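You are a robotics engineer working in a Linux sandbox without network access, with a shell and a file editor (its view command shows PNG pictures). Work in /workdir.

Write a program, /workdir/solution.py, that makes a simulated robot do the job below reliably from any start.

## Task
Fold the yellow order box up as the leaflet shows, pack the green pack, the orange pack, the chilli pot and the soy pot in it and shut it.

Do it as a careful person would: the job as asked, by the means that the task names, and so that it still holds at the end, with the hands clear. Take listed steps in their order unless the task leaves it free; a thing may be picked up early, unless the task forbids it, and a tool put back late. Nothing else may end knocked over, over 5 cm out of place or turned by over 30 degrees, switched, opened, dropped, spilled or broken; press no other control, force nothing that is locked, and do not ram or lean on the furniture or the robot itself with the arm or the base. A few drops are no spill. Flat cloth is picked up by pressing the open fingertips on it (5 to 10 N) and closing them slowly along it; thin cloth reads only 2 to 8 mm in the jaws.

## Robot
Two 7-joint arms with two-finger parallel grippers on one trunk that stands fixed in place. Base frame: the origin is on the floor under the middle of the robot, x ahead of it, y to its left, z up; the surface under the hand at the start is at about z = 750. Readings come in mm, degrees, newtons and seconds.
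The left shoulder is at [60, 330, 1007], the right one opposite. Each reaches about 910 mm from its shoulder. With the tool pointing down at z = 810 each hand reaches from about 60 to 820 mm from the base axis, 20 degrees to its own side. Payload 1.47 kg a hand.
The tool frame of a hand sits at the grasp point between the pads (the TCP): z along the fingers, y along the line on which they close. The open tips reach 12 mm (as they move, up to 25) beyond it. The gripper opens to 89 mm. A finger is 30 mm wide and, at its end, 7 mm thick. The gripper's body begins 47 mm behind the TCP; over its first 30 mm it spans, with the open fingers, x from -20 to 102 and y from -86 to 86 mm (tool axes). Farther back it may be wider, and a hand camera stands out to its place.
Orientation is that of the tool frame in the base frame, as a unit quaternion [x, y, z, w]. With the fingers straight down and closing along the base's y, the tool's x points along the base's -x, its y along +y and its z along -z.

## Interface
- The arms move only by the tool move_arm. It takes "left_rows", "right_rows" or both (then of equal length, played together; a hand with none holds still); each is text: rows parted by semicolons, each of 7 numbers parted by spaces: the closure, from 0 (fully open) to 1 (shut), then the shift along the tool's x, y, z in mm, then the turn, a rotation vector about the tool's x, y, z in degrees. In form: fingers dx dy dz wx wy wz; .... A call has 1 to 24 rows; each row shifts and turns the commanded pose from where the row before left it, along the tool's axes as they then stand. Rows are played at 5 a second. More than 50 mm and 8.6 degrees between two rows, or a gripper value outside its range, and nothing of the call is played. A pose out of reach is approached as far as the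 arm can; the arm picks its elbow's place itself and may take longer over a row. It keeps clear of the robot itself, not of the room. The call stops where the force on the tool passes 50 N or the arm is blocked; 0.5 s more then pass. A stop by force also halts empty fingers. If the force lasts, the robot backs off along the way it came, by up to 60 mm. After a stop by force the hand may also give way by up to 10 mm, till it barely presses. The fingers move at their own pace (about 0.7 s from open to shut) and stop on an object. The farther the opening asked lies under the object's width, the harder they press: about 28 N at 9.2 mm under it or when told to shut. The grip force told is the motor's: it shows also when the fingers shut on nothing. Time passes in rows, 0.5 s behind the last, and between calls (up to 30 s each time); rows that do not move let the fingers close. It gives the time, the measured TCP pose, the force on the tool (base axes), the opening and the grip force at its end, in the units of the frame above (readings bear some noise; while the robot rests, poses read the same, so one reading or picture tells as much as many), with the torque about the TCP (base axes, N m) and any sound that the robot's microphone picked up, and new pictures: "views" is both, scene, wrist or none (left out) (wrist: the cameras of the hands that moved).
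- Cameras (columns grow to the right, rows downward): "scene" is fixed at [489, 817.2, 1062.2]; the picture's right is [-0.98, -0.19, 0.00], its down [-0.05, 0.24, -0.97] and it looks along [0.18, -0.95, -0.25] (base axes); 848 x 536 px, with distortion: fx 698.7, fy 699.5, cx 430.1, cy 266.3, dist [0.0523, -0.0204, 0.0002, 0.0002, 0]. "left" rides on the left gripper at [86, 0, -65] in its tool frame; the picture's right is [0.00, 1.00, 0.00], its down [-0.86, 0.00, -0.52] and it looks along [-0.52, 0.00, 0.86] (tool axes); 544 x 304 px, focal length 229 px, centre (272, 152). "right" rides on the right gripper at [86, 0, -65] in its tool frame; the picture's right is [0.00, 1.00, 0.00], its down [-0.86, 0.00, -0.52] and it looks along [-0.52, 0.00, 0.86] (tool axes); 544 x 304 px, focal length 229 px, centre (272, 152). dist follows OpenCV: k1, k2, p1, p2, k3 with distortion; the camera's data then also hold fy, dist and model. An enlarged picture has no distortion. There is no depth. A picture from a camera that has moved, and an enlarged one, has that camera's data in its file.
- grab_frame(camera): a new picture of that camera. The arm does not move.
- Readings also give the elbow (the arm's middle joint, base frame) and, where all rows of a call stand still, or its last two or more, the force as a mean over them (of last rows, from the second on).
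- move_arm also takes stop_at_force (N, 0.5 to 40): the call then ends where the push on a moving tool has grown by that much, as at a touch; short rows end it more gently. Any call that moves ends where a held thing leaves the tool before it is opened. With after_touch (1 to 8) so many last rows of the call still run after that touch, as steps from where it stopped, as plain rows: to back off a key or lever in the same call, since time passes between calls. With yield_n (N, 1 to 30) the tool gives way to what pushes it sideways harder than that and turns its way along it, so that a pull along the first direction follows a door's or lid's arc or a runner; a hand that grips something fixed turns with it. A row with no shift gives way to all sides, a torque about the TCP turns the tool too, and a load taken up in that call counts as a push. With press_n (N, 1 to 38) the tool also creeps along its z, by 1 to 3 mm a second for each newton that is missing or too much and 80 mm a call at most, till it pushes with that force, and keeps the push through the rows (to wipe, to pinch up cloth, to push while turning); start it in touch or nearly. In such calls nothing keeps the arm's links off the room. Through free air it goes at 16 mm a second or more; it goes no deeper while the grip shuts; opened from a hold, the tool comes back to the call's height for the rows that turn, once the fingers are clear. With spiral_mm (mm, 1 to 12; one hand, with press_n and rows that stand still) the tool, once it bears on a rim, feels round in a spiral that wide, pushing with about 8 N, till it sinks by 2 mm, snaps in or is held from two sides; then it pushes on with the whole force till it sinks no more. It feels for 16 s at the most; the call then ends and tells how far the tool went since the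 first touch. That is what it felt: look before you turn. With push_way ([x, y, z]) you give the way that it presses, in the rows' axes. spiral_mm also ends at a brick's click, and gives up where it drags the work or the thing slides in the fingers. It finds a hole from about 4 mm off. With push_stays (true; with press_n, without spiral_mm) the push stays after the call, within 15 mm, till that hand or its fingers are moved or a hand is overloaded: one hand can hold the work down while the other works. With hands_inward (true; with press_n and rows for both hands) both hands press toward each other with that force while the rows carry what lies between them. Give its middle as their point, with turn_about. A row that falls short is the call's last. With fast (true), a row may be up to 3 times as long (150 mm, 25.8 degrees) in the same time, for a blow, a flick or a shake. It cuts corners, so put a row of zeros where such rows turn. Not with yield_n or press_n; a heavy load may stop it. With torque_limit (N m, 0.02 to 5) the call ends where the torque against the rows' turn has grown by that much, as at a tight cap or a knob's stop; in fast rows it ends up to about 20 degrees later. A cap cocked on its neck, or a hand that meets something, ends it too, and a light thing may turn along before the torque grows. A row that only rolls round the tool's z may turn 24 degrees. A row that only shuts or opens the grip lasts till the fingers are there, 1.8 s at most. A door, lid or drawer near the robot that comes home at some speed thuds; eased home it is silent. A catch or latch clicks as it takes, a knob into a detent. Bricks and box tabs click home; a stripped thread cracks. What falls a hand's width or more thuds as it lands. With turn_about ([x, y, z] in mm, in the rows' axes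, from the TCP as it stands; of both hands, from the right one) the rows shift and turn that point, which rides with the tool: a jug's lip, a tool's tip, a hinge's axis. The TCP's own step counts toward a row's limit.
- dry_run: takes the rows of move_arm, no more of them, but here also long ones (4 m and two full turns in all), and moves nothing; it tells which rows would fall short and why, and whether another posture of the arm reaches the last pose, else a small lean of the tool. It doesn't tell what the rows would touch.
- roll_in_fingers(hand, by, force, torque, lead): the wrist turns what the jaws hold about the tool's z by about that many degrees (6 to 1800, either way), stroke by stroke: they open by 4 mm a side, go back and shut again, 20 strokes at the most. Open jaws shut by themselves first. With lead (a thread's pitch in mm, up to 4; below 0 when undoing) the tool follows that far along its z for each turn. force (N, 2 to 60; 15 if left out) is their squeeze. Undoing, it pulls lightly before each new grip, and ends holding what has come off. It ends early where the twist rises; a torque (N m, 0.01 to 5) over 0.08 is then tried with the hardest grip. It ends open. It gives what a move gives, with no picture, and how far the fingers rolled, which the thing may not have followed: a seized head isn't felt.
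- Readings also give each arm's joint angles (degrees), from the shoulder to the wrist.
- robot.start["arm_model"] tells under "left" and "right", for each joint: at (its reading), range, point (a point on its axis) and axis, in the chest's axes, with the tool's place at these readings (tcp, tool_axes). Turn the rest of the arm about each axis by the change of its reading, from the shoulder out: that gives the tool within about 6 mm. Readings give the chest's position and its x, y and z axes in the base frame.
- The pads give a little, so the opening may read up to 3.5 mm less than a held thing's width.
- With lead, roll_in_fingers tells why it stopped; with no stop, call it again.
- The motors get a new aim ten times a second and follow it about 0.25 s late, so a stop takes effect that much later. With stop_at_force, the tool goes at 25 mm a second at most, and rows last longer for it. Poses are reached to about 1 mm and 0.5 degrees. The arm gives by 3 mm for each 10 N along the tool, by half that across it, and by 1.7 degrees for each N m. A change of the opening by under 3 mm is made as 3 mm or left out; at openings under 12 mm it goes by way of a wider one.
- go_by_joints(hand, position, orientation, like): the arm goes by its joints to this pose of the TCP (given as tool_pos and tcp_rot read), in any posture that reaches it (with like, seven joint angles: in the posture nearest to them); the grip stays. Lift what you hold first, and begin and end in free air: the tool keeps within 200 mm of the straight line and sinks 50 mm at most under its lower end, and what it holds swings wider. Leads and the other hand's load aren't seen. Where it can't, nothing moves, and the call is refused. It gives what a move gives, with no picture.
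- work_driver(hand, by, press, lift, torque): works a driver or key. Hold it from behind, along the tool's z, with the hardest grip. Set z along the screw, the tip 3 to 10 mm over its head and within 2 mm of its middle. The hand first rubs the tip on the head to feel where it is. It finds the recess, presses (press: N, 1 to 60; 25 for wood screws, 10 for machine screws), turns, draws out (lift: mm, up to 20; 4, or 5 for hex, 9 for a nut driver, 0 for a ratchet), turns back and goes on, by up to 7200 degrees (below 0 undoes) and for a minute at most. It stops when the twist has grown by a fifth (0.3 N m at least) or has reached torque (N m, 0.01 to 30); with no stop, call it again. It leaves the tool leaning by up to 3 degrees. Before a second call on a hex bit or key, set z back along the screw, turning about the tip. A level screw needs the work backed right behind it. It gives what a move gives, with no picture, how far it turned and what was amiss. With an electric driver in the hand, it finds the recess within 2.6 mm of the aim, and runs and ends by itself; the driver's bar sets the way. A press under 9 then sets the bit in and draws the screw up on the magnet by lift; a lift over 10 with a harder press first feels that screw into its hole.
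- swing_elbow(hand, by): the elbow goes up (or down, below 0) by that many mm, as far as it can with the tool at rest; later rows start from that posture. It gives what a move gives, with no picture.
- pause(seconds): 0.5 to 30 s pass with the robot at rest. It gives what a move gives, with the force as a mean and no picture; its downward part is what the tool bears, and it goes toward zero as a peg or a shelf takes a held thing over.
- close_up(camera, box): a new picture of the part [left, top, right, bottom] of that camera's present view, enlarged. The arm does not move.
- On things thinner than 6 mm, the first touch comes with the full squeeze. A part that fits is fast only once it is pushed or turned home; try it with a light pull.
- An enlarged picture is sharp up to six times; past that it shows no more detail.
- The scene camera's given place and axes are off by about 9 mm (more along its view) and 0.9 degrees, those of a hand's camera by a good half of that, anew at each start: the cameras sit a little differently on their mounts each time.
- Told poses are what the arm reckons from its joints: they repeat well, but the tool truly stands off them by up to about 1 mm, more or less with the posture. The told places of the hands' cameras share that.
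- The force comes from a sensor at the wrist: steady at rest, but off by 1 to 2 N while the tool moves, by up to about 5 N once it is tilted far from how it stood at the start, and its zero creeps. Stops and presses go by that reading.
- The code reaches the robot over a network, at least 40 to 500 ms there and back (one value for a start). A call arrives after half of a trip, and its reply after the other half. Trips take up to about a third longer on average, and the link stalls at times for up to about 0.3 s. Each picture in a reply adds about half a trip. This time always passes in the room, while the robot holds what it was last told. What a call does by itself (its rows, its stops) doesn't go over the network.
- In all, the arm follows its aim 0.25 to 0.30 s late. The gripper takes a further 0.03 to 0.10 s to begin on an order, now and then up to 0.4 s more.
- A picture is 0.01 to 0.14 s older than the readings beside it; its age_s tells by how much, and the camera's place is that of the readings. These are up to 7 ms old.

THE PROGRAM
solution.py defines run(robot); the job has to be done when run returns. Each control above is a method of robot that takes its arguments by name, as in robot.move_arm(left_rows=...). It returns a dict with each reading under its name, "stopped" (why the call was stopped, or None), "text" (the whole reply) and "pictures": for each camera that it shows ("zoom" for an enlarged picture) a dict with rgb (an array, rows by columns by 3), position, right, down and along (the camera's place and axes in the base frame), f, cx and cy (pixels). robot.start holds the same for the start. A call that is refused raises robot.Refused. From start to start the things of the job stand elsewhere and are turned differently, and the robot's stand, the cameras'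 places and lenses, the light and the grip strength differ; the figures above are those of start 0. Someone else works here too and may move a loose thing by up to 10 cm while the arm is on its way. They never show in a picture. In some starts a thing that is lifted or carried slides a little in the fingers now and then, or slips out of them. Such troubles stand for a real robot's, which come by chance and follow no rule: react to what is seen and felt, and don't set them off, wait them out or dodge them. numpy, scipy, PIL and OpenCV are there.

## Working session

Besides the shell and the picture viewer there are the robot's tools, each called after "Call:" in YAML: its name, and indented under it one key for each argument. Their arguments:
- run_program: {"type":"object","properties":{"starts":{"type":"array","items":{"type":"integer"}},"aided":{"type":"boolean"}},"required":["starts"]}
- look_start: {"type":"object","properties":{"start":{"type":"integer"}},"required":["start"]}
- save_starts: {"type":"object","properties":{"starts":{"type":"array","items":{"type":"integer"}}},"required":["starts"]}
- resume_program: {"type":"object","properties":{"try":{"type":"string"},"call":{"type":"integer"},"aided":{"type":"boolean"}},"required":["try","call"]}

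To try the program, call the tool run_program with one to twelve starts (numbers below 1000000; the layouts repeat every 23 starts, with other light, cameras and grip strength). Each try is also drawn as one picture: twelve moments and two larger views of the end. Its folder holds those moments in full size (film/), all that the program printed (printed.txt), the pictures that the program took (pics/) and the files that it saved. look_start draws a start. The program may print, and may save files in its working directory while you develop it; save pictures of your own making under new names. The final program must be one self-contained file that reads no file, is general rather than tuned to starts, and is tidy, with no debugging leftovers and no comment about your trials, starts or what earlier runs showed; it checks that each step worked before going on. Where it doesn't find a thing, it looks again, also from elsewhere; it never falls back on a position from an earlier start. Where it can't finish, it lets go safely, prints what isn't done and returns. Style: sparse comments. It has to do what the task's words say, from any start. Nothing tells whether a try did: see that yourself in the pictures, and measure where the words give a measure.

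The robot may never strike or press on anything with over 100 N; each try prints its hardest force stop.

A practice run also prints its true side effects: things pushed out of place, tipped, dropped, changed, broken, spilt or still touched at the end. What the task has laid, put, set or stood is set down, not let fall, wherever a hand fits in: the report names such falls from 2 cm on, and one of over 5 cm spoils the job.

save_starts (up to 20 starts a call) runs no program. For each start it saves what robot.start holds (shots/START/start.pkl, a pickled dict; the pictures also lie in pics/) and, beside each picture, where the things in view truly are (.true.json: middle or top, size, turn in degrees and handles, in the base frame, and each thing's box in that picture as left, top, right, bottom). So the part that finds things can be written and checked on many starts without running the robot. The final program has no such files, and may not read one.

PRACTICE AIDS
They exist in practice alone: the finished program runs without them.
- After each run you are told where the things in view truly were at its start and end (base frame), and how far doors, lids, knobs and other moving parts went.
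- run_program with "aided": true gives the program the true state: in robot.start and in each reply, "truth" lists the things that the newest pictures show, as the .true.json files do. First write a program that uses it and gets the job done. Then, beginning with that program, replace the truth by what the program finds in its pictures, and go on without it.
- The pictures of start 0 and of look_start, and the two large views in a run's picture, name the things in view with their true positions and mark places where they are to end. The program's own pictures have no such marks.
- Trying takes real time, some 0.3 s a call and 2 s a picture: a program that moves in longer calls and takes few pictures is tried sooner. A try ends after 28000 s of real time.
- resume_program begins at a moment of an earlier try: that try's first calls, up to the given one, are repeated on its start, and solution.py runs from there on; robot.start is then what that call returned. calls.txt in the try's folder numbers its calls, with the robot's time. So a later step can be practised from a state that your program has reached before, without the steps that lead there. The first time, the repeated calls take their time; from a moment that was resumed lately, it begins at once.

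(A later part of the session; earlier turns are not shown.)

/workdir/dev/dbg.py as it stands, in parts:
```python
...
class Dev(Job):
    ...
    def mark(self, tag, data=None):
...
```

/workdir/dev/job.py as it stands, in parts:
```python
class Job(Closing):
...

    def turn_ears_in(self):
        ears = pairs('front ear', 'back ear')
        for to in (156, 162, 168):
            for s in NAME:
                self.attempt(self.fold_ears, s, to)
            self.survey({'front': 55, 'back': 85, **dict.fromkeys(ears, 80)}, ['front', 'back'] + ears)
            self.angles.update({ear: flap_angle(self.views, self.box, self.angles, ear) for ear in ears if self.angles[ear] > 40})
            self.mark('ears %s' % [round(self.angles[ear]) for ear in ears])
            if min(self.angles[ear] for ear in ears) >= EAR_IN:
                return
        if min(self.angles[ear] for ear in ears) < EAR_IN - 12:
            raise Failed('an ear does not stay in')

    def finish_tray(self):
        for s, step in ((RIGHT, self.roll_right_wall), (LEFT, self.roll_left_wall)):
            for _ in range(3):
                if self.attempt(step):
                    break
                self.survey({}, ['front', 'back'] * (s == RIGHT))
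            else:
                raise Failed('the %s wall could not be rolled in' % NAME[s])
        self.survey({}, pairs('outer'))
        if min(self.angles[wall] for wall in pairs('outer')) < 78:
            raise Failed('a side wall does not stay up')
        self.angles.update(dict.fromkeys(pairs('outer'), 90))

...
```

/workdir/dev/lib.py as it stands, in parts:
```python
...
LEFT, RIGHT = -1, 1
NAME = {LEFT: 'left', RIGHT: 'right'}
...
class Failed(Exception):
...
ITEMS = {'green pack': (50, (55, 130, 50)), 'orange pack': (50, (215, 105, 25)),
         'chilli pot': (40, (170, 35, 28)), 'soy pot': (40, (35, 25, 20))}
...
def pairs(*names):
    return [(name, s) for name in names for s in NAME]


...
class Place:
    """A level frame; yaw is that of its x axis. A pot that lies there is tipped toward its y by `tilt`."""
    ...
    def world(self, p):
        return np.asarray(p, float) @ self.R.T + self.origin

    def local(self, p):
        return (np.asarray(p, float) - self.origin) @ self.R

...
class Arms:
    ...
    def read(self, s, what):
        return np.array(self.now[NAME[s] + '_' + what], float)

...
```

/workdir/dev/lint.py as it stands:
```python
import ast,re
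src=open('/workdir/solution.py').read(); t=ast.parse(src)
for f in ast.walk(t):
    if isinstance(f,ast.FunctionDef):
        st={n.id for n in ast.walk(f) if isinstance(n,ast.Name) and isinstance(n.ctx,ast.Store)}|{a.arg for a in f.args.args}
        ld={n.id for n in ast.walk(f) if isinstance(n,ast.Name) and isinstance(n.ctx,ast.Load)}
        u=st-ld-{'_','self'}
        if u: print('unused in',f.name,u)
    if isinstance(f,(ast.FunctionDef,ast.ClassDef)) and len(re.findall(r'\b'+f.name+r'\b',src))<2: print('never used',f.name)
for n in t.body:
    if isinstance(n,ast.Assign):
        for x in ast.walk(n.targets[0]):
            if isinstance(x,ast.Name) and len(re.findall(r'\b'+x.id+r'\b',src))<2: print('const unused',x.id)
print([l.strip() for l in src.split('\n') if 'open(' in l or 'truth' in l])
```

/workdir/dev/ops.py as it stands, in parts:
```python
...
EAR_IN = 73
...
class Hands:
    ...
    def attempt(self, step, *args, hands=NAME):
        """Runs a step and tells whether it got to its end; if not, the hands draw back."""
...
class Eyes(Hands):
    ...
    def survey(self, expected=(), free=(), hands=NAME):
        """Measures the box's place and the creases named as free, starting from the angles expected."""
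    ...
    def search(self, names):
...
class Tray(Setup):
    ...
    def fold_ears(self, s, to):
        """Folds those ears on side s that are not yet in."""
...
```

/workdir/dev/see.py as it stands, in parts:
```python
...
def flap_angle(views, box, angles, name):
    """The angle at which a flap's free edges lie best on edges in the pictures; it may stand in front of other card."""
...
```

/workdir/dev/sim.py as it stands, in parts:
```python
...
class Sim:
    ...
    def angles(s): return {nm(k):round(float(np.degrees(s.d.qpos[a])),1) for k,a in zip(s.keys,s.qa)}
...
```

```bash
cd /workdir && sed -n 305,522p dev/ops.py
```

```text
        self.let_go(RIGHT, 60)
        self.travel(RIGHT, self.P(RIGHT, 30, 32, 50, 60), 60)
        self.go(RIGHT, [self.P(RIGHT, 30, 32, 26, 60), self.P(RIGHT, 30, 25, CARD - 1, 60)], 6)
        self.let_go(RIGHT)

    def raise_front(self):
        self.hold(RIGHT, 60, 25)
        finger = self.scoop_front()
        keys = [finger(-HALF_Y - 57 * cosd(a) + 20 * sind(40), 57 * sind(a) - 20 * cosd(40)) for a in arc(0, 48)]
        keys += [finger(-HALF_Y - 41 * cosd(a) - 2 * sind(a), 1 + 41 * sind(a) - 2 * cosd(a), 40) for a in arc(60, 141)]
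        self.go(LEFT, keys + keys[-1:], 8)
        self.mark('front pushed')
        self.go(LEFT, [finger(-58, 48, 40), finger(-95, 75, 40)], 10)

    def raise_back(self):
        self.hold(RIGHT, 190, 0, cam=90, out=22, height=100)
        def finger(a, u=66, r=205):
            return self.P(LEFT, u, HALF_Y + r * cosd(a) + 17 * sind(a), r * sind(a) - 17 * cosd(a), 0, 0, out=63,
                          back=np.interp(a, [30, 70], [-20, 0]))
        def presser(a, r, u, out, back):
            return self.touching(LEFT, [u, HALF_Y + r * cosd(a), 1 + r * sind(a)], [0, sind(a), -cosd(a)], out=out, back=back)
        self.travel(LEFT, finger(17, 180), 130)
        self.go(LEFT, finger(17), 25)
        self.mark('under lid')
        keys = [finger(a) for a in arc(17, 100, 5)]
        keys += [presser(105 + 25 * t, 190 - 142 * t, 66 - 26 * t, 65 - 50 * t, 25 * t) for t in np.linspace(0, 1, 9)]
        self.go(LEFT, keys, 20)
        self.mark('130')
        for a, sink in [(140, 0), (160, 9)] + [(164, sink) for sink in range(13, 27)]:
            self.go(LEFT, presser(a, 48, 40, 15, 25).moved([0, 0, -sink]), 4)
            _, y, z = self.box.local(self.arms.measured(LEFT, 0).tip)
            bent = np.degrees(np.arctan2(z - 4, y - HALF_Y))
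            self.mark('press %d %.1f %.1f bent %.1f' % (sink, y, z, bent))
            if bent > 162 or np.linalg.norm(self.arms.read(LEFT, 'force')) > 39:
                break
        keys = [presser(a, 48, 40, 15, 25) for a in arc(a, 130)]
        self.go(LEFT, keys + [presser(a, 50, 40, 15 + (130 - a) * 0.7, 25) for a in arc(120, 72)], 10)
        self.go(LEFT, self.shifted(LEFT, [90, 40, 60]))
        self.let_go(RIGHT, 60)

    def bracing(self, s, u=55, y=-15, z=12):
        return self.P(s, u, y, z, 60, 90, 15, at=(13.5, 0))

    def brace(self, s):
        """Presses the floor down, with the hand's side keeping the lid from tipping forward."""
        self.travel(s, self.bracing(s, 190, -45, 85), 85)
        self.go(s, [self.bracing(s, 55, -45, 85), self.bracing(s, 55, -28, 50), self.bracing(s)], 25)
        self.bear_down(s, 12)

    def unbrace(self, s):
        self.go(s, self.bracing(s), 5)
        self.go(s, [self.bracing(s, 55, -26, 50), self.bracing(s, 55, -45, 90), self.bracing(s, 190, -45, 90)], 25)

    def slide_back(self, by):
        self.brace(RIGHT)
        self.go(RIGHT, self.shifted(RIGHT, [0, by, 0]), 8)
        self.box = Place(*self.box.world([0, by, 0]), self.box.yaw)
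        self.unbrace(RIGHT)

    def fold_ear(self, s, e, wall, to, first):
        """e is -1 for the front ear and 1 for the back ear."""
        up, inward = np.array([0, e * cosd(wall), sind(wall)]), np.array([0, -e * sind(wall), cosd(wall)])
        def finger(a, off=0):
            along, face = [cosd(a), 0, 0] + sind(a) * inward, [sind(a), 0, 0] - cosd(a) * inward
            back = np.interp(a, [10, 90], [15, -22] if e > 0 else [-22, 0])
            h = np.interp(a, [30, 100], [19 if e > 0 else 24, 24])
            cam = np.interp(a, [60, 130], [120, 70]) if e > 0 else 65
            pose = self.touching(s, [96, e * HALF_Y, 1] + h * up + 38 * along, face, off, cam=cam, out=40, back=back)
            lowest = pose.tip[2] - np.abs(pose.R[2]) @ [15.5, 6.5, 0]
            return pose.moved([0, 0, max(0, self.box.origin[2] + 2 + 3 * (a > 0) - lowest)])
        start = finger(first, 14)
        near = start.moved(self.box.R @ [s * 20, e * 22, 12])
        self.travel(s, near.moved(self.box.R @ [s * 55, 0, 35]), 75)
        self.go(s, [near, start] + [finger(a) for a in arc(first, to, 12)], 14, stop_at_force=18)
        self.mark('ear pushed')
        self.go(s, self.shifted(s, [75, -e * 15, 45]), 25)

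    def fold_ears(self, s, to):
        """Folds those ears on side s that are not yet in."""
        ears = [(e, wall, self.angles.get((name, s), 0)) for e, wall, name in ((1, 85, 'back ear'), (-1, 55, 'front ear'))]
        if min(angle for *_, angle in ears) >= EAR_IN:
            return
        self.brace(-s)
        for e, wall, angle in ears:
            if angle < EAR_IN:
                self.fold_ear(s, e, wall, to, angle - 15 if angle > 40 else min(angle - 5, -25 * (e > 0)))
        self.unbrace(-s)

    def square_back(self, s):
        def finger(u, y):
            return self.touching(s, [u, y, 90], [0, 1, 0], out=45, back=20)
        self.travel(s, finger(185, 92), 90)
        self.go(s, [finger(70, 92), finger(70, 75)], 30)
        self.go(s, [finger(70, HALF_Y - 8), finger(70, 85)], 8)
        self.go(s, finger(200, 85))

    def grip_front(self, s, wall=57):
        def hand(h, gap, wall=wall):
            pose = self.P(s, 45, -HALF_Y, 1 + h, gap, 90, out=38)
            return self.about(pose, [0, -HALF_Y, 1], [90 - wall, 0, 0])
        # Leaning outward first takes the wrist round its stretched posture.
        self.travel(s, hand(100, 36, 90).moved(self.box.R @ [0, -35, 0]), 110)
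        self.go(s, hand(85, 36))
        self.go(s, [hand(24, 36), hand(24, 0), hand(24, 0)], 15)

    def pusher(self, s, u, z, gap, out, y=10, back=-42):
        """Pose that puts the lowest corner of the finger nearer the box's middle at (u, y, z)."""
        return self.P(s, u, y, z, gap, 0, out, back, at=(-14, -gap / 2 - 3))

    def come_beside(self, s):
        self.travel(s, self.pusher(s, 240, 110, 0, 45, -30, 0), 110)
        # Far from the shoulder, the elbow has to stand out a little for the wrist to lean toward the robot.
        if self.arms.read(s, 'joint angles')[1] > 8:
            self.arms.jump(s, self.arms.aim[s], 24)

    def roll_wall(self, s, lifted, upright=None):
        """The other hand lifts the box until a finger fits under the flat wall, and then holds it on the table."""
        def lifter(a):
            t = (a - 30) / 60
            return self.pusher(s, HALF_X + 92 * cosd(a) + 12 * sind(a), 92 * sind(a) - 12 * cosd(a), 56 * t, 45 - 45 * t, -30, 0)
        self.come_beside(s)
        self.travel(s, self.pusher(s, 240, 26, 0, 45, -30, 0), 0)
        lower = self.arms.aim[-s]
        self.go(-s, lifted, 12, carrying=True)
        self.go(s, self.pusher(s, 192, 26, 0, 45, -30, 0), 15, carrying=True)
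        self.mark('under %.1f' % self.arms.read(-s, 'opening'))
        keys = [self.arms.aim[s].toward(lifter(30), t) for t in np.linspace(0.125, 1, 8)]
        self.arms.move({s: keys, -s: lower}, 10, carrying=True, stop_at_force=20)
        if self.arms.aim[-s].tip[2] > lower.tip[2] + 10:
            raise Failed('the box slipped in the fingers')
        self.go(s, [lifter(a) for a in arc(30, 90)] + [self.pusher(s, HALF_X + 10, 94, 56, 0, -20, -24)], 14)
        self.mark('up')
        if upright:
            self.go(-s, upright, 8)
        keys = [self.pusher(s, 96 - 40 * sind(a) + 7 * cosd(a), 57 + 40 * cosd(a) + 3 * sind(a), 56, 0, -20, -24) for a in arc(10, 90, 10)]
        self.go(s, keys, 6)
        self.go(s, [self.pusher(s, u, z, gap, 0, -20, -24) for u, z, gap in ((54, 42, 52), (60, 26, 40), (76, 20, 21))], 5)
        self.mark('150')
        def cage(z, gap=7, u=97.5, y=25, back=-42):
            return self.P(s, u, y, z, gap, back=back)
        self.go(s, [cage(27, 22, 89, -7, -24), cage(30, 22, 89), cage(24, 22, 89)], 6)
        self.arms.clicks = 0
        self.go(s, [cage(23, 12, 94), cage(23), cage(23), cage(16)], 4)
        for z in range(13, 2, -2):
            self.go(s, cage(z), 2)
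            if self.arms.read(s, 'force')[2] > 16 or self.arms.clicks > 1:
                break
        self.mark('pressed %d' % z)
        for k in range(5):
            if self.arms.clicks > 1:
                break
            self.go(s, [cage(z - k // 2, gap) for gap in (13, 13, 0, 0, 0, 0, 13, 13)], 14)
        self.go(s, [cage(z, 24), cage(28, 24, 96), self.astride(s, 24)], 6)
        self.mark('latched %d after %d' % (self.arms.clicks, k))
        if not self.arms.clicks:
            print('No click was heard from the %s wall; a look will tell whether it stays up.' % NAME[s])
        self.angles.update(dict.fromkeys(['front', 'back', ('outer', s), ('top', s), ('inner', s)], 90))
        self.angles.update(dict.fromkeys([('front ear', s), ('back ear', s)], 90))

    def astride(self, s, gap, up=0, aside=0, back=-24):
        """Pose with the jaws either side of a finished side wall."""
        return self.P(s, 96 + aside, -7 - 0.45 * aside, 28 + up, gap, back=back)

    def roll_right_wall(self):
        self.grip_front(LEFT)
        self.square_back(RIGHT)
        self.mark('gripped')
        grip = self.arms.aim[LEFT]
        self.roll_wall(RIGHT, self.about(grip, [-217, 0, 0], [0, -9, 0]).moved([0, 0, 22]),
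                       [self.about(grip, [0, -HALF_Y, 1], [-33, 0, 0])])
        self.go(RIGHT, [self.astride(RIGHT, 0)] * 3)
        free = self.arms.aim[LEFT].moved(gap=30)
        self.go(LEFT, [free, free, free.moved(-free.R[:, 2] * 70)], 20)

    def roll_left_wall(self):
        if not self.is_at(RIGHT, self.astride(RIGHT, 0)):
            self.come_beside(RIGHT)
            self.go(RIGHT, [self.astride(RIGHT, 26, 90, 90, 0), self.astride(RIGHT, 26, 90, 90), self.astride(RIGHT, 26, 60)])
            self.go(RIGHT, [self.astride(RIGHT, gap) for gap in (26, 0, 0, 0)], 15)
        self.mark('pinch %s %s' % (self.arms.read(RIGHT, 'opening'), self.arms.read(RIGHT, 'finger_force')))
        if self.arms.read(RIGHT, 'opening') < 2.5:
            raise Failed('the right wall is not between the jaws')
        self.roll_wall(LEFT, self.astride(RIGHT, 0, 66))
        for s in (LEFT, RIGHT):
            self.go(s, [self.astride(s, 26, *place) for place in ((), (), (60,), (90, 90))], 20)


class Packing(Tray):
    def holds(self, s):
        return 1.5 < self.arms.read(s, 'opening') - self.squeeze < 8

    def item_hand(self, name, place, z, gap=None, lean=16):
        """Pose for holding the item at this place, z above the table."""
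        x, y, _ = place.origin
        return Place(x, y, self.box.origin[2], place.yaw).pose(
            1, 0, 0, z + (15 if is_pack(name) else 9), self.squeeze if gap is None else gap, back=lean)

    def grip(self, s, name, place, z, room, lean):
        """Comes down round the item and closes on it no further than needed; tells whether it is held."""
        width = ITEMS[name][0]
        def hand(up, gap=None):
            return self.item_hand(name, place, z + up, gap, lean)
        self.go(s, [hand(55, width + room), hand(28, width + room)], 15)
        if not self.arms.move({s: hand(0, width + room)}, 4, stop_at_force=6):
            self.go(s, hand(0, width + 8), 10)
            for self.squeeze in [47] if is_pack(name) else [35, 31, 27][:1 + 2 * (name in self.fallen)]:
                self.go(s, [hand(0)] * 2, 10)
                self.mark('gripped %s %s' % (self.arms.read(s, 'opening'), self.arms.read(s, 'finger_force')))
                if self.holds(s):
                    return True
        self.go(s, [self.arms.aim[s].moved(gap=width + room)] * 2 + [hand(55, width + room)], 15)
        return False

    def take(self, s, name, lean):
        """Grips an item on the table after a look from close above; returns its place, turned like the hand."""
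        width, fallen, views = ITEMS[name][0], name in self.fallen, []
        def stance(yaw=None):
            item = self.items[name]
```

```bash
cd /workdir && ls runs | tail -30; cat runs/057_start157/printed.txt; sed -n 175,262p runs/057_start157/calls.txt | cut -c1-160; cat dev/dbg.py; cat from
```

```text
055_start85
055_start86
055_start87
055_start88
055_start90
055_start91
056_start115
056_start118
056_start119
056_start120
056_start121
056_start122
056_start124
056_start126
056_start127
056_start129
056_start130
056_start135
057_start139
057_start140
057_start146
057_start148
057_start151
057_start154
057_start155
057_start156
057_start157
057_start159
057_start160
058_start157
No click was heard from the left wall; a look will tell whether it stays up.
Stopped: a side wall does not stay up. Not done: rolling the side walls in; packing; folding the lid's flaps; shutting the lid.
175 456.1 s move_arm
176 461.7 s move_arm
177 463.7 s move_arm
178 467.7 s move_arm
179 467.9 s grab_frame
180 468.2 s grab_frame
181 472.3 s move_arm
182 475.0 s move_arm
183 477.3 s move_arm
184 482.2 s move_arm
185 483.5 s move_arm
186 486.6 s move_arm
187 496.3 s move_arm
188 498.7 s move_arm
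189 500.4 s move_arm
190 503.6 s move_arm
191 512.5 s move_arm
192 513.8 s move_arm
193 516.5 s move_arm
194 518.0 s move_arm
195 519.4 s move_arm
196 520.3 s move_arm
197 523.0 s move_arm
198 526.7 s move_arm
199 529.5 s move_arm
200 531.7 s move_arm
201 533.4 s move_arm
202 534.8 s move_arm
203 538.1 s move_arm
204 547.8 s move_arm
205 550.2 s move_arm
206 552.6 s move_arm
207 555.7 s move_arm
208 565.5 s move_arm
209 567.0 s move_arm
210 568.5 s move_arm
211 571.3 s move_arm
212 576.7 s move_arm
213 578.1 s go_by_joints
214 579.4 s move_arm
215 583.2 s move_arm
216 584.7 s go_by_joints
217 586.2 s move_arm
218 586.4 s grab_frame
219 586.7 s grab_frame
220 591.5 s move_arm
221 593.1 s move_arm
222 596.7 s move_arm
223 602.2 s move_arm
224 604.0 s move_arm
225 606.6 s move_arm
226 608.3 s move_arm
227 611.5 s move_arm
228 612.8 s go_by_joints
229 616.3 s move_arm
230 617.8 s move_arm
231 619.3 s move_arm
232 622.5 s move_arm
233 625.7 s move_arm
234 627.2 s move_arm
235 631.7 s move_arm
236 634.3 s move_arm
237 636.5 s move_arm
238 638.4 s move_arm
239 639.5 s move_arm
240 643.3 s move_arm
241 644.9 s move_arm
242 647.4 s move_arm
243 652.9 s move_arm
244 654.0 s move_arm
245 657.6 s move_arm
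246 659.5 s move_arm
247 661.1 s move_arm
248 664.7 s move_arm
249 667.9 s move_arm
250 672.4 s move_arm
251 675.0 s move_arm
252 677.1 s move_arm
253 679.0 s move_arm
254 680.2 s move_arm
255 681.2 s move_arm
256 682.1 s move_arm
257 683.1 s move_arm
258 684.1 s move_arm
259 685.6 s move_arm
260 689.5 s move_arm
261 692.4 s move_arm
262 696.3 s move_arm


def short(k): return k.replace('yellow order box ', '').replace('left ', 'L').replace('right ', 'R').replace(' wall', '').replace(' flap', '').replace('lid wing', 'wing').replace('front ear', 'fe').replace('back ear', 'be').replace('wall ', '')
def sh(k): return k if isinstance(k, str) else NAME[k[1]][0].upper() + {'front ear': 'fe', 'back ear': 'be'}.get(k[0], k[0])
import sys, pickle, base64, traceback
LOG = None
def say(*a): print(*a, file=LOG, flush=True)
class Count:
    def __init__(s, r, n): s.r, s.n, s.start, s.T, s.elbow = r, n, r.start, {}, []
    def __getattr__(s, k):
        f = getattr(s.r, k)
        if k == 'Refused': return f
        def g(**a):
            r = f(**a); s.n += 1
            s.T.update({t['name']: t for t in r.get('truth') or []})
            if 'left_elbow' in r: s.elbow.append([*r['left_elbow'], *r['right_elbow']])
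            if r.get('heard'): say('SOUND', s.n, r['heard'])
            if r.get('stopped') and ('as much as' not in r['stopped'] or a.get('stop_at_force', 0) > 10): say('STOP', s.n, r['stopped'][:70])
            for l in r.get('text', '').split('\n'):
                if any(w in l for w in ('short', 'reach', 'limit ')): say('NOTE', s.n, l[:200])
            return r
        return g
STATE = None
FIRST = 0
class Dev(Job):
    ang = {}
    def __init__(self, robot):
        st = pickle.loads(base64.b64decode(STATE)) if STATE else None
        self.aided = 'truth' in robot.start
        super().__init__(Count(robot, st['n'] if st else 0))
        if st:
            self.arms.aim = {h: Pose(*v) for h, v in st['aim'].items()}; self.box = Place(*st['box']); Dev.ang = st['ang']
            self.items = {k: Place(*v) for k, v in st['items'].items()}; self.mounts, self.angles = st['mounts'], st['angles']
            self.fallen, self.squeeze = st.get('fallen', set()), st.get('squeeze', 0)
            if st['goal']: self.goal = Place(*st['goal']); self.edge = Place(*self.goal.world([0, -85, 0]), self.goal.yaw)
    def look(self, hands=NAME):
        V = super().look(hands); R = self.robot
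        pics = {NAME[v.s]: {**v.picture, 'rgb': cv2.imencode('.jpg', v.picture['rgb'], [1, 97])[1]} for v in V}
        pickle.dump(dict(pics=pics, T=R.T, box=(*self.box.origin, self.box.yaw), now={k: v for k, v in self.arms.now.items() if k[:4] in ('left', 'righ')}, angles=self.angles, mounts=self.mounts), open('shot%03d.pkl' % R.n, 'wb'))
        return V
    def mark(self, tag, data=None):
        R = self.robot
        if self.aided and data is None: R.grab_frame(camera='scene')
        T = R.T; t = T.get('yellow order box')
        if tag == 'spot':
            n, sc, p = data; t = T.get(n)
            e = (p.origin[:2] - t['centre'][:2]).round() if t else ''
            return say(R.n, 'spot', n, '%.2f' % sc, 'at', p.origin[:2].round(), 'e', e, round(wrap(p.yaw - t['yaw'])) if t and 'pack' in n else '', 'tilt %d/%d z %d/%d yaw %d' % (p.tilt, t.get('tilt', 0), p.origin[2], t['centre'][2], p.yaw) if t else '', 'F' * (n in self.fallen))
        A = {short(k): round(v['now']) for k, v in T.items() if 'now' in v}
        box = self.box
        if tag == 'SURVEY':
            box, ang = data.model()
            tag += ' q %.2f at %s %.0f ' % (data.quality, box.origin[:2].round(), box.yaw) + ' '.join('%s %d/%s' % (sh(k), ang[k], A.get(sh(k), '?')) for k in data.creases)
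        ch = {k: v for k, v in A.items() if abs(v - self.ang.get(k, 0)) > 1}; Dev.ang = {**self.ang, **ch}
        s = f"{tag}: {' '.join('%s=%d' % i for i in ch.items())} | " + (f"box {np.round(box.local(t['centre']) - [0, 0, 1]).astype(int)} {wrap(t['yaw'] - box.yaw):.0f}" + (f" tilt {t['tilt']:.0f}" if t['tilt'] > .5 else '') if t else '')
        for h in NAME:
            F = self.box.R.T @ self.arms.read(h, 'force')
            if np.linalg.norm(F) > 1.5: s += f" {NAME[h][0]}F{np.round(F).astype(int)}"
        pl = lambda p: (*p.origin, p.yaw, p.tilt)
        st = dict(n=R.n, aim={h: (p.gap, p.tip, p.R) for h, p in self.arms.aim.items()}, box=pl(box), ang=Dev.ang, items={k: pl(p) for k, p in self.items.items()},
                  fallen=self.fallen, squeeze=self.squeeze, mounts=self.mounts, angles=data.model()[1] if data else self.angles, goal=pl(self.goal) if self.goal else None)
        open('states.txt', 'a').write(f"{R.n} {base64.b64encode(pickle.dumps(st)).decode()}\n")
        E = np.array(R.elbow or [[0] * 6]); R.elbow = R.elbow[-1:]
        say(R.n, s, '| J', *['%d,%d,%d,%d' % tuple(self.arms.read(h, 'joint angles')[[2, 4, 5, 6]]) for h in NAME], 'Ry %d z %d %d' % (E[:, 4].min(), E[:, 2].min(), E[:, 5].min()), 't', round(self.arms.now['clock']))
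    def steps(self):
        def logged(name, f):
            def g():
                say('##', name)
                try: f()
                except Exception as e:
                    say('FAILED', repr(e), '' if isinstance(e, Failed) else traceback.format_exc()); self.mark('end'); raise
            return name, g
        return [logged(*s) for s in super().steps()[FIRST:]] + [('', lambda: self.mark('DONE'))]
Job = Dev
plain_run = run
def run(robot):
    global LOG
    LOG = open('log.txt', 'w')
    plain_run(robot)
#!/bin/bash
# ./from RUN_startN CALL  -> dev/state.py
cd /workdir; d=$(ls -d runs/$1* | head -1); echo "STATE = '$(grep "^$2 " $d/states.txt | tail -1 | cut -d' ' -f2)'" > dev/state.py; echo $d $(wc -c < dev/state.py)
```

```bash
cd /workdir && mkdir -p bak10 && cp dev/{lib,see,ops,job,dbg}.py bak10/ && cat dev/ed.py && python3 - <<'E'
import re
p='dev/job.py'; t=open(p).read()
old=t[t.index("    def turn_ears_in(self):"):t.index("    def finish_tray(self):")]
new='''    def turn_ears_in(self):
        ears, needed = pairs('front ear', 'back ear'), EAR_IN
        for to in (156, 162, 168):
            before = self.box
            for s in NAME:
                self.attempt(self.fold_ears, s, to, needed)
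            self.survey({'front': 55, 'back': 85, **dict.fromkeys(ears, 80)}, ['front', 'back'] + ears)
            self.angles.update({ear: flap_angle(self.views, self.box, self.angles, ear) for ear in ears if self.angles[ear] > 40})
            # If the box slid away under the pushes, an ear that only just passes is folded again too.
            needed = EAR_IN + 5 * (abs(before.local(self.box.origin)[0]) > 6)
            self.mark('ears %s needed %d' % ([round(self.angles[ear]) for ear in ears], needed))
            if min(self.angles[ear] for ear in ears) >= needed:
                return
        if min(self.angles[ear] for ear in ears) < EAR_IN - 12:
            raise Failed('an ear does not stay in')

'''
open(p,'w').write(t.replace(old,new))
p='dev/ops.py'; t=open(p).read()
t=t.replace('''    def fold_ears(self, s, to):
        """Folds those ears on side s that are not yet in."""''','''    def fold_ears(self, s, to, needed):
        """Folds those ears on side s that rest short of the angle needed."""''')
t=t.replace("if min(angle for *_, angle in ears) >= EAR_IN:","if min(angle for *_, angle in ears) >= needed:").replace("            if angle < EAR_IN:\n","            if angle < needed:\n")
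open(p,'w').write(t)
E
diff bak10/ops.py dev/ops.py
grep -h -B1 "ears \[" runs/05[125]_*/log.txt | cut -c1-170 | head -90
```

```text
class F:
    def __init__(s, name): s.p='/workdir/dev/'+name; s.s=open(s.p).read()
    def __enter__(s): return s
    def __exit__(s, e, *a):
        if not e: open(s.p,'w').write(s.s)
    def sub(s, a, b):
        assert s.s.count(a) == 1, (s.s.count(a), a)
        s.s = s.s.replace(a, b)
    def between(s, a, b, new):
        assert s.s.count(a) == 1, (s.s.count(a), a)
        i = s.s.index(a); j = s.s.index(b, i) if b else len(s.s)
        s.s = s.s[:i] + new + s.s[j:]
382,383c382,383
<     def fold_ears(self, s, to):
<         """Folds those ears on side s that are not yet in."""
---
>     def fold_ears(self, s, to, needed):
>         """Folds those ears on side s that rest short of the angle needed."""
385c385
<         if min(angle for *_, angle in ears) >= EAR_IN:
---
>         if min(angle for *_, angle in ears) >= needed:
389c389
<             if angle < EAR_IN:
---
>             if angle < needed:
268 SURVEY q 0.94 at [486. -14.] -90 front 60/59 back 80/80 Lfe 83/85 Rfe 81/85 Lbe 75/81 Rbe 76/78: front=59 Rfe=85 | box [-1 -1  1] -0 | J 1,0,69,92 1,0,68,89 Ry -340 z
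269 ears [84, 86, 80, 76]:  | box [-1 -1  1] -0 | J 1,0,69,92 1,0,68,89 Ry -320 z 1301 1301 t 694
--
233 SURVEY q 0.92 at [483. -15.] -86 front 59/58 back 76/77 Lfe 79/82 Rfe 78/83 Lbe 73/77 Rbe 74/77: Rfe=83 front=58 | box [ 0 -1  0] 0 | J 1,0,68,92 1,0,68,89 Ry -340 z 
234 ears [82, 82, 78, 76]:  | box [ 0 -1  0] 0 | J 1,0,68,92 1,0,68,89 Ry -320 z 1300 1303 t 571
--
216 SURVEY q 0.91 at [534.  39.] -90 front 59/57 back 77/78 Lfe 78/82 Rfe 78/83 Lbe 73/77 Rbe 67/76: Rfe=83 | box [0 0 0] 0 | J 6,0,69,85 0,0,70,93 Ry -333 z 1252 1247 t 
217 ears [82, 84, 76, 74]:  | box [0 0 0] 0 | J 6,0,69,85 0,0,70,93 Ry -299 z 1295 1288 t 530
--
283 SURVEY q 0.89 at [481. -12.] -89 front 60/58 back 76/78 Lfe 79/82 Rfe 76/81 Lbe 77/77 Rbe 73/76: front=58 Rfe=81 | box [0 0 0] 0 | J 1,0,68,92 1,0,68,89 Ry -339 z 125
284 ears [82, 82, 78, 76]:  | box [0 0 0] 0 | J 1,0,68,92 1,0,68,89 Ry -320 z 1302 1303 t 650
--
272 SURVEY q 0.92 at [473. -20.] -90 front 62/59 back 75/76 Lfe 82/82 Rfe 75/82 Lbe 76/77 Rbe 72/78: front=59 Rfe=82 | box [0 0 0] 0 | J 1,0,68,93 1,0,68,89 Ry -341 z 126
273 ears [82, 82, 76, 76]:  | box [0 0 0] 0 | J 1,0,68,93 1,0,68,89 Ry -323 z 1301 1303 t 648
--
244 SURVEY q 0.92 at [481. -15.] -88 front 59/57 back 75/75 Lfe 78/81 Rfe 77/81 Lbe 75/77 Rbe 71/76: Rfe=81 front=57 | box [-1  0  0] -0 | J 2,0,68,93 1,0,68,89 Ry -340 z
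245 ears [80, 82, 78, 76]:  | box [-1  0  0] -0 | J 2,0,68,93 1,0,68,89 Ry -322 z 1302 1302 t 559
--
243 SURVEY q 0.95 at [475. -14.] -87 front 57/57 back 74/75 Lfe 79/81 Rfe 77/80 Lbe 74/76 Rbe 66/75: Rfe=80 | box [-1 -1  0] 0 | J 1,0,68,93 1,0,68,90 Ry -342 z 1263 1286
244 ears [82, 80, 76, 74]:  | box [-1 -1  0] 0 | J 1,0,68,93 1,0,68,90 Ry -321 z 1303 1303 t 554
--
249 SURVEY q 0.91 at [479.  60.] -89 front 58/57 back 76/77 Lfe 81/82 Rfe 75/81 Lbe 78/77 Rbe 74/76: Rfe=81 | box [0 0 1] -0 | J 1,0,67,84 0,0,68,98 Ry -314 z 1274 1275 t
250 ears [84, 80, 78, 76]:  | box [0 0 1] -0 | J 1,0,67,84 0,0,68,98 Ry -310 z 1304 1300 t 571
--
234 SURVEY q 0.89 at [537. -19.] -91 front 59/58 back 78/78 Lfe 78/82 Rfe 78/83 Lbe 71/78 Rbe 66/76: front=58 Rfe=83 | box [ 0 -1  0] 0 | J 0,0,70,91 0,0,70,87 Ry -334 z 
235 ears [82, 84, 78, 74]:  | box [ 0 -1  0] 0 | J 0,0,70,91 0,0,70,87 Ry -311 z 1289 1292 t 564
--
208 SURVEY q 0.82 at [532.  37.] -90 front 60/57 back 76/77 Lfe 77/82 Rfe 74/82 Lbe 67/76 Rbe 78/76: Rfe=82 front=57 | box [0 0 0] 0 | J 7,0,69,86 0,0,70,93 Ry -323 z 125
209 ears [82, 82, 76, 76]:  | box [0 0 0] 0 | J 7,0,69,86 0,0,70,93 Ry -300 z 1295 1288 t 500
--
245 SURVEY q 0.90 at [477.  19.] -90 front 59/57 back 76/77 Lfe 79/82 Rfe 75/80 Lbe 81/77 Rbe 73/78: Rfe=80 front=57 | box [ 0 -2  0] 0 | J 1,0,68,88 2,0,68,94 Ry -342 z 
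246 ears [82, 82, 76, 78]:  | box [ 0 -2  0] 0 | J 1,0,68,88 2,0,68,94 Ry -316 z 1303 1301 t 545
--
244 SURVEY q 0.89 at [473. -17.] -90 front 58/57 back 74/76 Lfe 75/80 Rfe 74/81 Lbe 69/75 Rbe 72/76: Rfe=81 front=57 | box [0 0 0] 0 | J 1,0,69,93 1,0,68,89 Ry -342 z 126
245 ears [80, 80, 76, 76]:  | box [0 0 0] 0 | J 1,0,69,93 1,0,68,89 Ry -323 z 1302 1304 t 547
--
255 SURVEY q 0.94 at [482. -13.] -89 front 59/59 back 80/80 Lfe 81/84 Rfe 81/84 Lbe 74/80 Rbe 69/79: Rfe=84 | box [ 0 -1  1] -0 | J 1,0,68,92 1,0,68,89 Ry -340 z 1261 128
256 ears [86, 84, 82, 78]:  | box [ 0 -1  1] -0 | J 1,0,68,92 1,0,68,89 Ry -320 z 1302 1303 t 663
--
237 SURVEY q 0.95 at [482. -13.] -87 front 60/60 back 75/76 Lfe 82/83 Rfe 79/84 Lbe 75/78 Rbe 76/78: Rfe=84 | box [ 0 -1  0] -0 | J 1,0,68,92 1,0,68,90 Ry -339 z 1260 128
238 ears [82, 86, 78, 76]:  | box [ 0 -1  0] -0 | J 1,0,68,92 1,0,68,90 Ry -320 z 1301 1303 t 578
--
216 SURVEY q 0.92 at [534.  38.] -89 front 59/58 back 77/78 Lfe 80/82 Rfe 77/82 Lbe 78/78 Rbe 71/76: Rfe=82 | box [0 0 0] 0 | J 7,0,69,86 0,0,70,94 Ry -337 z 1251 1248 t 
217 ears [82, 82, 78, 74]:  | box [0 0 0] 0 | J 7,0,69,86 0,0,70,94 Ry -299 z 1293 1289 t 536
--
254 SURVEY q 0.93 at [477.  62.] -88 front 58/57 back 75/76 Lfe 80/82 Rfe 77/82 Lbe 75/76 Rbe 73/75: Rfe=82 front=57 | box [0 0 1] -0 | J 1,0,67,83 1,0,68,98 Ry -340 z 12
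255 ears [84, 82, 76, 76]:  | box [0 0 1] -0 | J 1,0,67,83 1,0,68,98 Ry -308 z 1304 1300 t 584
--
258 SURVEY q 0.81 at [480.  62.] -87 front 60/59 back 77/78 Lfe 79/84 Rfe 76/83 Lbe 76/78 Rbe 76/78: Rfe=83 front=59 | box [-2  1  1] -0 | J 1,0,68,83 0,0,68,98 Ry -313 z
259 ears [84, 84, 78, 78]:  | box [-2  1  1] -0 | J 1,0,68,83 0,0,68,98 Ry -308 z 1304 1298 t 625
--
278 SURVEY q 0.94 at [476. -24.] -90 front 58/58 back 78/79 Lfe 83/84 Rfe 81/84 Lbe 78/77 Rbe 81/79: front=58 Rfe=84 | box [1 1 0] -0 | J 1,0,68,94 0,0,68,88 Ry -342 z 12
279 ears [84, 84, 78, 80]:  | box [1 1 0] -0 | J 1,0,68,94 0,0,68,88 Ry -322 z 1302 1304 t 718
--
228 SURVEY q 0.95 at [481. -14.] -88 front 59/58 back 78/79 Lfe 81/84 Rfe 79/84 Lbe 76/81 Rbe 68/78: Rfe=84 | box [0 0 0] 0 | J 1,0,68,93 1,0,67,89 Ry -340 z 1260 1285 t 
229 ears [84, 84, 80, 78]:  | box [0 0 0] 0 | J 1,0,68,93 1,0,67,89 Ry -321 z 1302 1302 t 612
--
253 SURVEY q 0.91 at [471. -21.] -90 front 61/59 back 76/78 Lfe 81/82 Rfe 77/82 Lbe 87/78 Rbe 78/78: Rfe=82 front=59 | box [ 0 -1  0] 0 | J 1,0,68,94 1,0,67,88 Ry -343 z 
254 ears [82, 82, 78, 78]:  | box [ 0 -1  0] 0 | J 1,0,68,94 1,0,67,88 Ry -324 z 1303 1304 t 588
--
242 SURVEY q 0.96 at [482. -16.] -87 front 58/57 back 75/76 Lfe 78/81 Rfe 80/82 Lbe 73/75 Rbe 74/76: Rfe=82 front=57 | box [ 0 -1  0] 0 | J 1,0,68,93 1,0,68,89 Ry -340 z 
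243 ears [80, 82, 76, 76]:  | box [ 0 -1  0] 0 | J 1,0,68,93 1,0,68,89 Ry -321 z 1302 1303 t 553
--
227 SURVEY q 0.88 at [531.  35.] -89 front 61/59 back 75/75 Lfe 78/82 Rfe 75/83 Lbe 72/76 Rbe 66/76: Rfe=83 front=59 | box [0 0 0] 0 rF[-2  1  0] | J 7,0,69,86 0,0,70,93 
228 ears [82, 84, 76, 76]:  | box [0 0 0] 0 rF[-2  1  0] | J 7,0,69,86 0,0,70,93 Ry -300 z 1294 1288 t 543
--
258 SURVEY q 0.92 at [481.  63.] -89 front 60/59 back 76/77 Lfe 82/84 Rfe 79/83 Lbe 79/79 Rbe 78/78: Rfe=83 | box [ 1 -2  0] 1 | J 1,0,68,83 0,0,68,98 Ry -313 z 1273 1273
259 ears [84, 82, 80, 78]:  | box [ 1 -2  0] 1 | J 1,0,68,83 0,0,68,98 Ry -307 z 1304 1298 t 613
--
245 SURVEY q 0.96 at [482. -13.] -89 front 60/59 back 80/80 Lfe 83/85 Rfe 82/86 Lbe 74/79 Rbe 70/79: Rfe=86 | box [1 0 0] 0 | J 1,0,68,92 1,0,68,90 Ry -340 z 1260 1285 t 
246 ears [84, 86, 80, 78]:  | box [1 0 0] 0 | J 1,0,68,92 1,0,68,90 Ry -320 z 1302 1303 t 650
--
267 SURVEY q 0.88 at [485. -19.] -90 front 57/57 back 77/78 Lfe 75/81 Rfe 78/81 Lbe 66/75 Rbe 68/75: front=57 Rfe=81 | box [0 1 1] 0 | J 1,0,68,93 0,0,68,89 Ry -340 z 125
268 ears [80, 82, 74, 74]:  | box [0 1 1] 0 | J 1,0,68,93 0,0,68,89 Ry -321 z 1300 1302 t 609
--
230 SURVEY q 0.94 at [532. -18.] -91 front 60/59 back 77/78 Lfe 80/83 Rfe 77/83 Lbe 73/77 Rbe 66/76: Rfe=83 | box [0 0 0] -1 | J 0,0,70,91 0,0,69,87 Ry -333 z 1238 1260 t
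231 ears [82, 82, 76, 74]:  | box [0 0 0] -1 | J 0,0,70,91 0,0,69,87 Ry -311 z 1291 1293 t 571
--
250 SURVEY q 0.93 at [481. -15.] -86 front 58/58 back 77/78 Lfe 80/82 Rfe 77/82 Lbe 74/78 Rbe 77/76: Rfe=82 front=58 | box [-1  0  1] 0 | J 1,0,68,93 1,0,68,89 Ry -340 z 
251 ears [82, 82, 78, 76]:  | box [-1  0  1] 0 | J 1,0,68,93 1,0,68,89 Ry -321 z 1301 1303 t 598
--
225 SURVEY q 0.96 at [484. -20.] -91 front 58/57 back 75/76 Lfe 80/81 Rfe 78/81 Lbe 72/76 Rbe 75/76: Rfe=81 front=57 | box [ 0 -1 -1] -0 | J 1,0,68,93 1,0,68,88 Ry -339 z
226 ears [80, 80, 76, 76]:  | box [ 0 -1 -1] -0 | J 1,0,68,93 1,0,68,88 Ry -322 z 1300 1303 t 541
--
220 SURVEY q 0.96 at [535. -19.] -91 front 58/58 back 78/79 Lfe 81/84 Rfe 78/83 Lbe 74/78 Rbe 71/76: Rfe=83 | box [0 0 0] -0 | J 0,0,69,91 0,0,69,88 Ry -334 z 1236 1258 t
221 ears [84, 84, 78, 76]:  | box [0 0 0] -0 | J 0,0,69,91 0,0,69,88 Ry -312 z 1291 1294 t 565
--
251 SURVEY q 0.94 at [482.  67.] -89 front 57/56 back 76/77 Lfe 79/82 Rfe 78/81 Lbe 72/75 Rbe 82/75: Rfe=81 front=56 | box [0 0 1] 1 | J 1,0,68,83 0,0,68,99 Ry -313 z 127
252 ears [82, 82, 76, 74]:  | box [0 0 1] 1 | J 1,0,68,83 0,0,68,99 Ry -306 z 1304 1299 t 565
--
```

```bash
cd /workdir && cat > dev/x4.py <<'E'

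FIRST = 3
class X4(Job):
    def __init__(self, robot):
        super().__init__(robot)
        self.robot.n = 217
        self.mounts = {LEFT: np.array([1.9, -2, 7.1, -5, -.5, .2]), RIGHT: np.array([4, -4.4, -.9, -1.7, 1.7, 4.9])}
        self.box = Place(527.7, -19.4, 750, -88.3)
        self.goal = Place(533, -20, 750, -90); self.edge = Place(*self.goal.world([0, -85, 0]), -90)
        self.angles = {'front': 68, 'back': 95}
        self.skip = 2
    def fold_ears(self, s, to, needed):
        self.skip -= 1
        if self.skip < 0: super().fold_ears(s, to, needed)
    def fill(self):
        self.search(list(ITEMS))
        super().fill()
Job = X4
E
./mkdev dev/x4.py
```

```text
(no output)
```

Call:
resume_program:
  try: "057_start157"
  call: 217
  aided: true

```text
start 157: the program ran to its end; ended at 1226 s after 249 calls; force stops 0; side effects: none; picture: runs/059_start157/film.png
truly, at the start (base frame, mm): yellow order box middle [620.0, -182.0, 751.0], turned -89.0 degrees; green pack middle [575.0, 209.0, 764.0], turned -76.0 degrees; yellow order box inside top [624.0, -182.0, 752.0], turned -89.0 degrees; orange pack middle [612.0, -455.0, 764.0], turned -99.0 degrees; chilli pot middle [718.0, 188.0, 764.0], turned -61.0 degrees; soy pot middle [729.0, -454.0, 764.0], turned -87.0 degrees; yellow order box right front ear middle [537.0, -306.0, 751.0], turned to -0.0 degrees (shut 90.0, open 0.0); yellow order box front wall middle [533.0, -184.0, 751.0], turned to 0.0 degrees (shut 90.0, open 0.0); yellow order box right outer wall middle [623.0, -309.0, 751.0], turned to -0.0 degrees (shut 90.0, open 0.0); yellow order box right wall top middle [624.0, -340.0, 751.0], turned to 0.0 degrees (shut 90.0, open 0.0); yellow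 order box right inner wall middle [624.0, -370.0, 751.0], turned to 0.0 degrees (shut 90.0, open 0.0); yellow order box right back ear middle [708.0, -302.0, 751.0], turned to 0.0 degrees (shut 90.0, open 0.0); yellow order box left front ear middle [532.0, -62.0, 751.0], turned to -0.0 degrees (shut 90.0, open 0.0); yellow order box back wall middle [707.0, -180.0, 751.0], turned to -0.0 degrees (shut 90.0, open 0.0); yellow order box left outer wall middle [617.0, -55.0, 751.0], turned to -0.0 degrees (shut 90.0, open 0.0); yellow order box left wall top middle [616.0, -24.0, 751.0], turned to 0.0 degrees (shut 90.0, open 0.0)
truly, at the end (base frame, mm): yellow order box right wall top middle [544.0, -131.0, 808.0], turned to 88.8 degrees (shut 90.0, open 0.0); yellow order box left wall top middle [539.0, 61.0, 808.0], turned to 90.2 degrees (shut 90.0, open 0.0); yellow order box right outer wall middle [544.0, -134.0, 780.0], turned to 89.5 degrees (shut 90.0, open 0.0); yellow order box right lid wing middle [543.0, -123.0, 785.0], turned to 95.9 degrees (shut 90.0, open 0.0); yellow order box left outer wall middle [539.0, 63.0, 780.0], turned to 89.5 degrees (shut 90.0, open 0.0); yellow order box right inner wall middle [544.0, -129.0, 780.0], turned to 90.8 degrees (shut 90.0, open 0.0); yellow order box left lid wing middle [538.0, 50.0, 785.0], turned to 103.2 degrees (shut 90.0, open 0.0); yellow order box left inner wall middle [539.0, 59.0, 780.0], turned to 89.7 degrees (shut 90.0, open 0.0); yellow order box lid middle [542.0, -35.0, 806.0], turned to 91.1 degrees (shut 90.0, open 0.0); yellow order box back wall middle [599.0, -34.0, 780.0], turned to 90.9 degrees (shut 90.0, open 0.0); yellow order box front wall middle [483.0, -37.0, 779.0],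 turned to 89.3 degrees (shut 90.0, open 0.0); yellow order box tuck flap middle [485.0, -37.0, 778.0], turned to 88.4 degrees (shut 90.0, open 0.0)
truly, parts that move: yellow order box right front ear turns from 90 (shut) to 0 (open) degrees: -0 at the start, -0.6 to 171.6 on the way, 89.5 at the end; yellow order box front wall turns from 90 (shut) to 0 (open) degrees: 0 at the start, 0 to 89.9 on the way, 89.3 at the end; yellow order box right outer wall turns from 90 (shut) to 0 (open) degrees: -0 at the start, -0 to 90.4 on the way, 89.5 at the end; yellow order box right wall top turns from 90 (shut) to 0 (open) degrees: 0 at the start, -0.1 to 98.8 on the way, 88.8 at the end; yellow order box right inner wall turns from 90 (shut) to 0 (open) degrees: 0 at the start, 0 to 92 on the way, 90.8 at the end; yellow order box right back ear turns from 90 (shut) to 0 (open) degrees: 0 at the start, -26.9 to 156.4 on the way, 89.5 at the end; yellow order box left front ear turns from 90 (shut) to 0 (open) degrees: -0 at the start, -0.6 to 161.5 on the way, 89.5 at the end; yellow order box back wall turns from 90 (shut) to 0 (open) degrees: -0 at the start, -0 to 91.6 on the way, 90.9 at the end
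The box is folded, packed and shut.
```

```bash
cd /workdir && grep -E "ears \[|latched|INTERRUPT|FAILED|STOP|##|DONE" runs/059_start157/log.txt | cut -c1-150; grep SURVEY runs/059_start157/log.txt | head -3 | cut -c1-150; cat runs/059_start157/printed.txt
```

```text
## turning the ears in
220 ears [74, 88, 74, 80] needed 78: Lfe=74 | box [0 0 0] -0 | J 0,0,69,91 0,0,69,87 Ry 0 z 0 0 t 586
STOP 232 stopped in row 4 (right hand): the held thing left the tool; the comma
239 ears [84, 88, 82, 78] needed 73:  | box [1 0 0] -0 | J 6,-1,70,94 0,0,69,85 Ry -315 z 1288 1293 t 639
## rolling the side walls in
266 latched 2 after 0:  | box [1 0 0] -0 | J 19,70,25,58 4,-52,9,65 Ry -292 z 1265 1261 t 698
STOP 283 stopped in row 6 (left hand): the held thing left the tool; the comman
288 latched 2 after 0:  | box [-1  1  0] -0 | J -5,-45,17,78 1,-50,8,64 Ry -289 z 1252 1275 t 742
## packing
## folding the lid's flaps
## shutting the lid
466 DONE:  | box [ 0 -1  0] -0 lF[0 2 0] | J 0,0,70,93 8,-1,70,86 Ry -318 z 1288 1292 t 1225
219 SURVEY q 0.89 at [536. -35.] -86 front 56/? back 79/? Lfe 71/? Rfe 85/88 Lbe 69/75 Rbe 61/80: Rwing=3 Rfe=88 Rbe=80 Lbe=75 | box [0 0 0] -0 | J 0,
238 SURVEY q 0.90 at [536. -35.] -86 front 57/56 back 74/74 Lfe 81/84 Rfe 86/88 Lbe 75/81 Rbe 75/80: Lfe=84 | box [1 0 0] -0 | J 6,-1,70,94 0,0,69,85 
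296 SURVEY q 0.87 at [537. -34.] -86 Louter 89/90 Router 89/90: back=89 | box [0 0 0] 0 | J 0,0,70,94 0,0,69,85 Ry -326 z 1248 1276 t 761
The box is folded, packed and shut.
```

```bash
cd /workdir && ./mkfinal && python3 dev/lint.py; cp solution.py final_060.py; diff final_056.py solution.py; ls runs | sed 's/.*start//' | sort -n | uniq | tail -5
```

```text
1517 solution.py
never used run
[]
963,964c963,964
<     def fold_ears(self, s, to):
<         """Folds those ears on side s that are not yet in."""
---
>     def fold_ears(self, s, to, needed):
>         """Folds those ears on side s that rest short of the angle needed."""
966c966
<         if min(angle for *_, angle in ears) >= EAR_IN:
---
>         if min(angle for *_, angle in ears) >= needed:
970c970
<             if angle < EAR_IN:
---
>             if angle < needed:
1422c1422
<         ears = pairs('front ear', 'back ear')
---
>         ears, needed = pairs('front ear', 'back ear'), EAR_IN
1423a1424
>             before = self.box
1425c1426
<                 self.attempt(self.fold_ears, s, to)
---
>                 self.attempt(self.fold_ears, s, to, needed)
1428c1429,1431
<             if min(self.angles[ear] for ear in ears) >= EAR_IN:
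---
>             # If the box slid away under the pushes, an ear that only just passes is folded again too.
>             needed = EAR_IN + 5 * (abs(before.local(self.box.origin)[0]) > 6)
>             if min(self.angles[ear] for ear in ears) >= needed:
155
156
157
159
160
```

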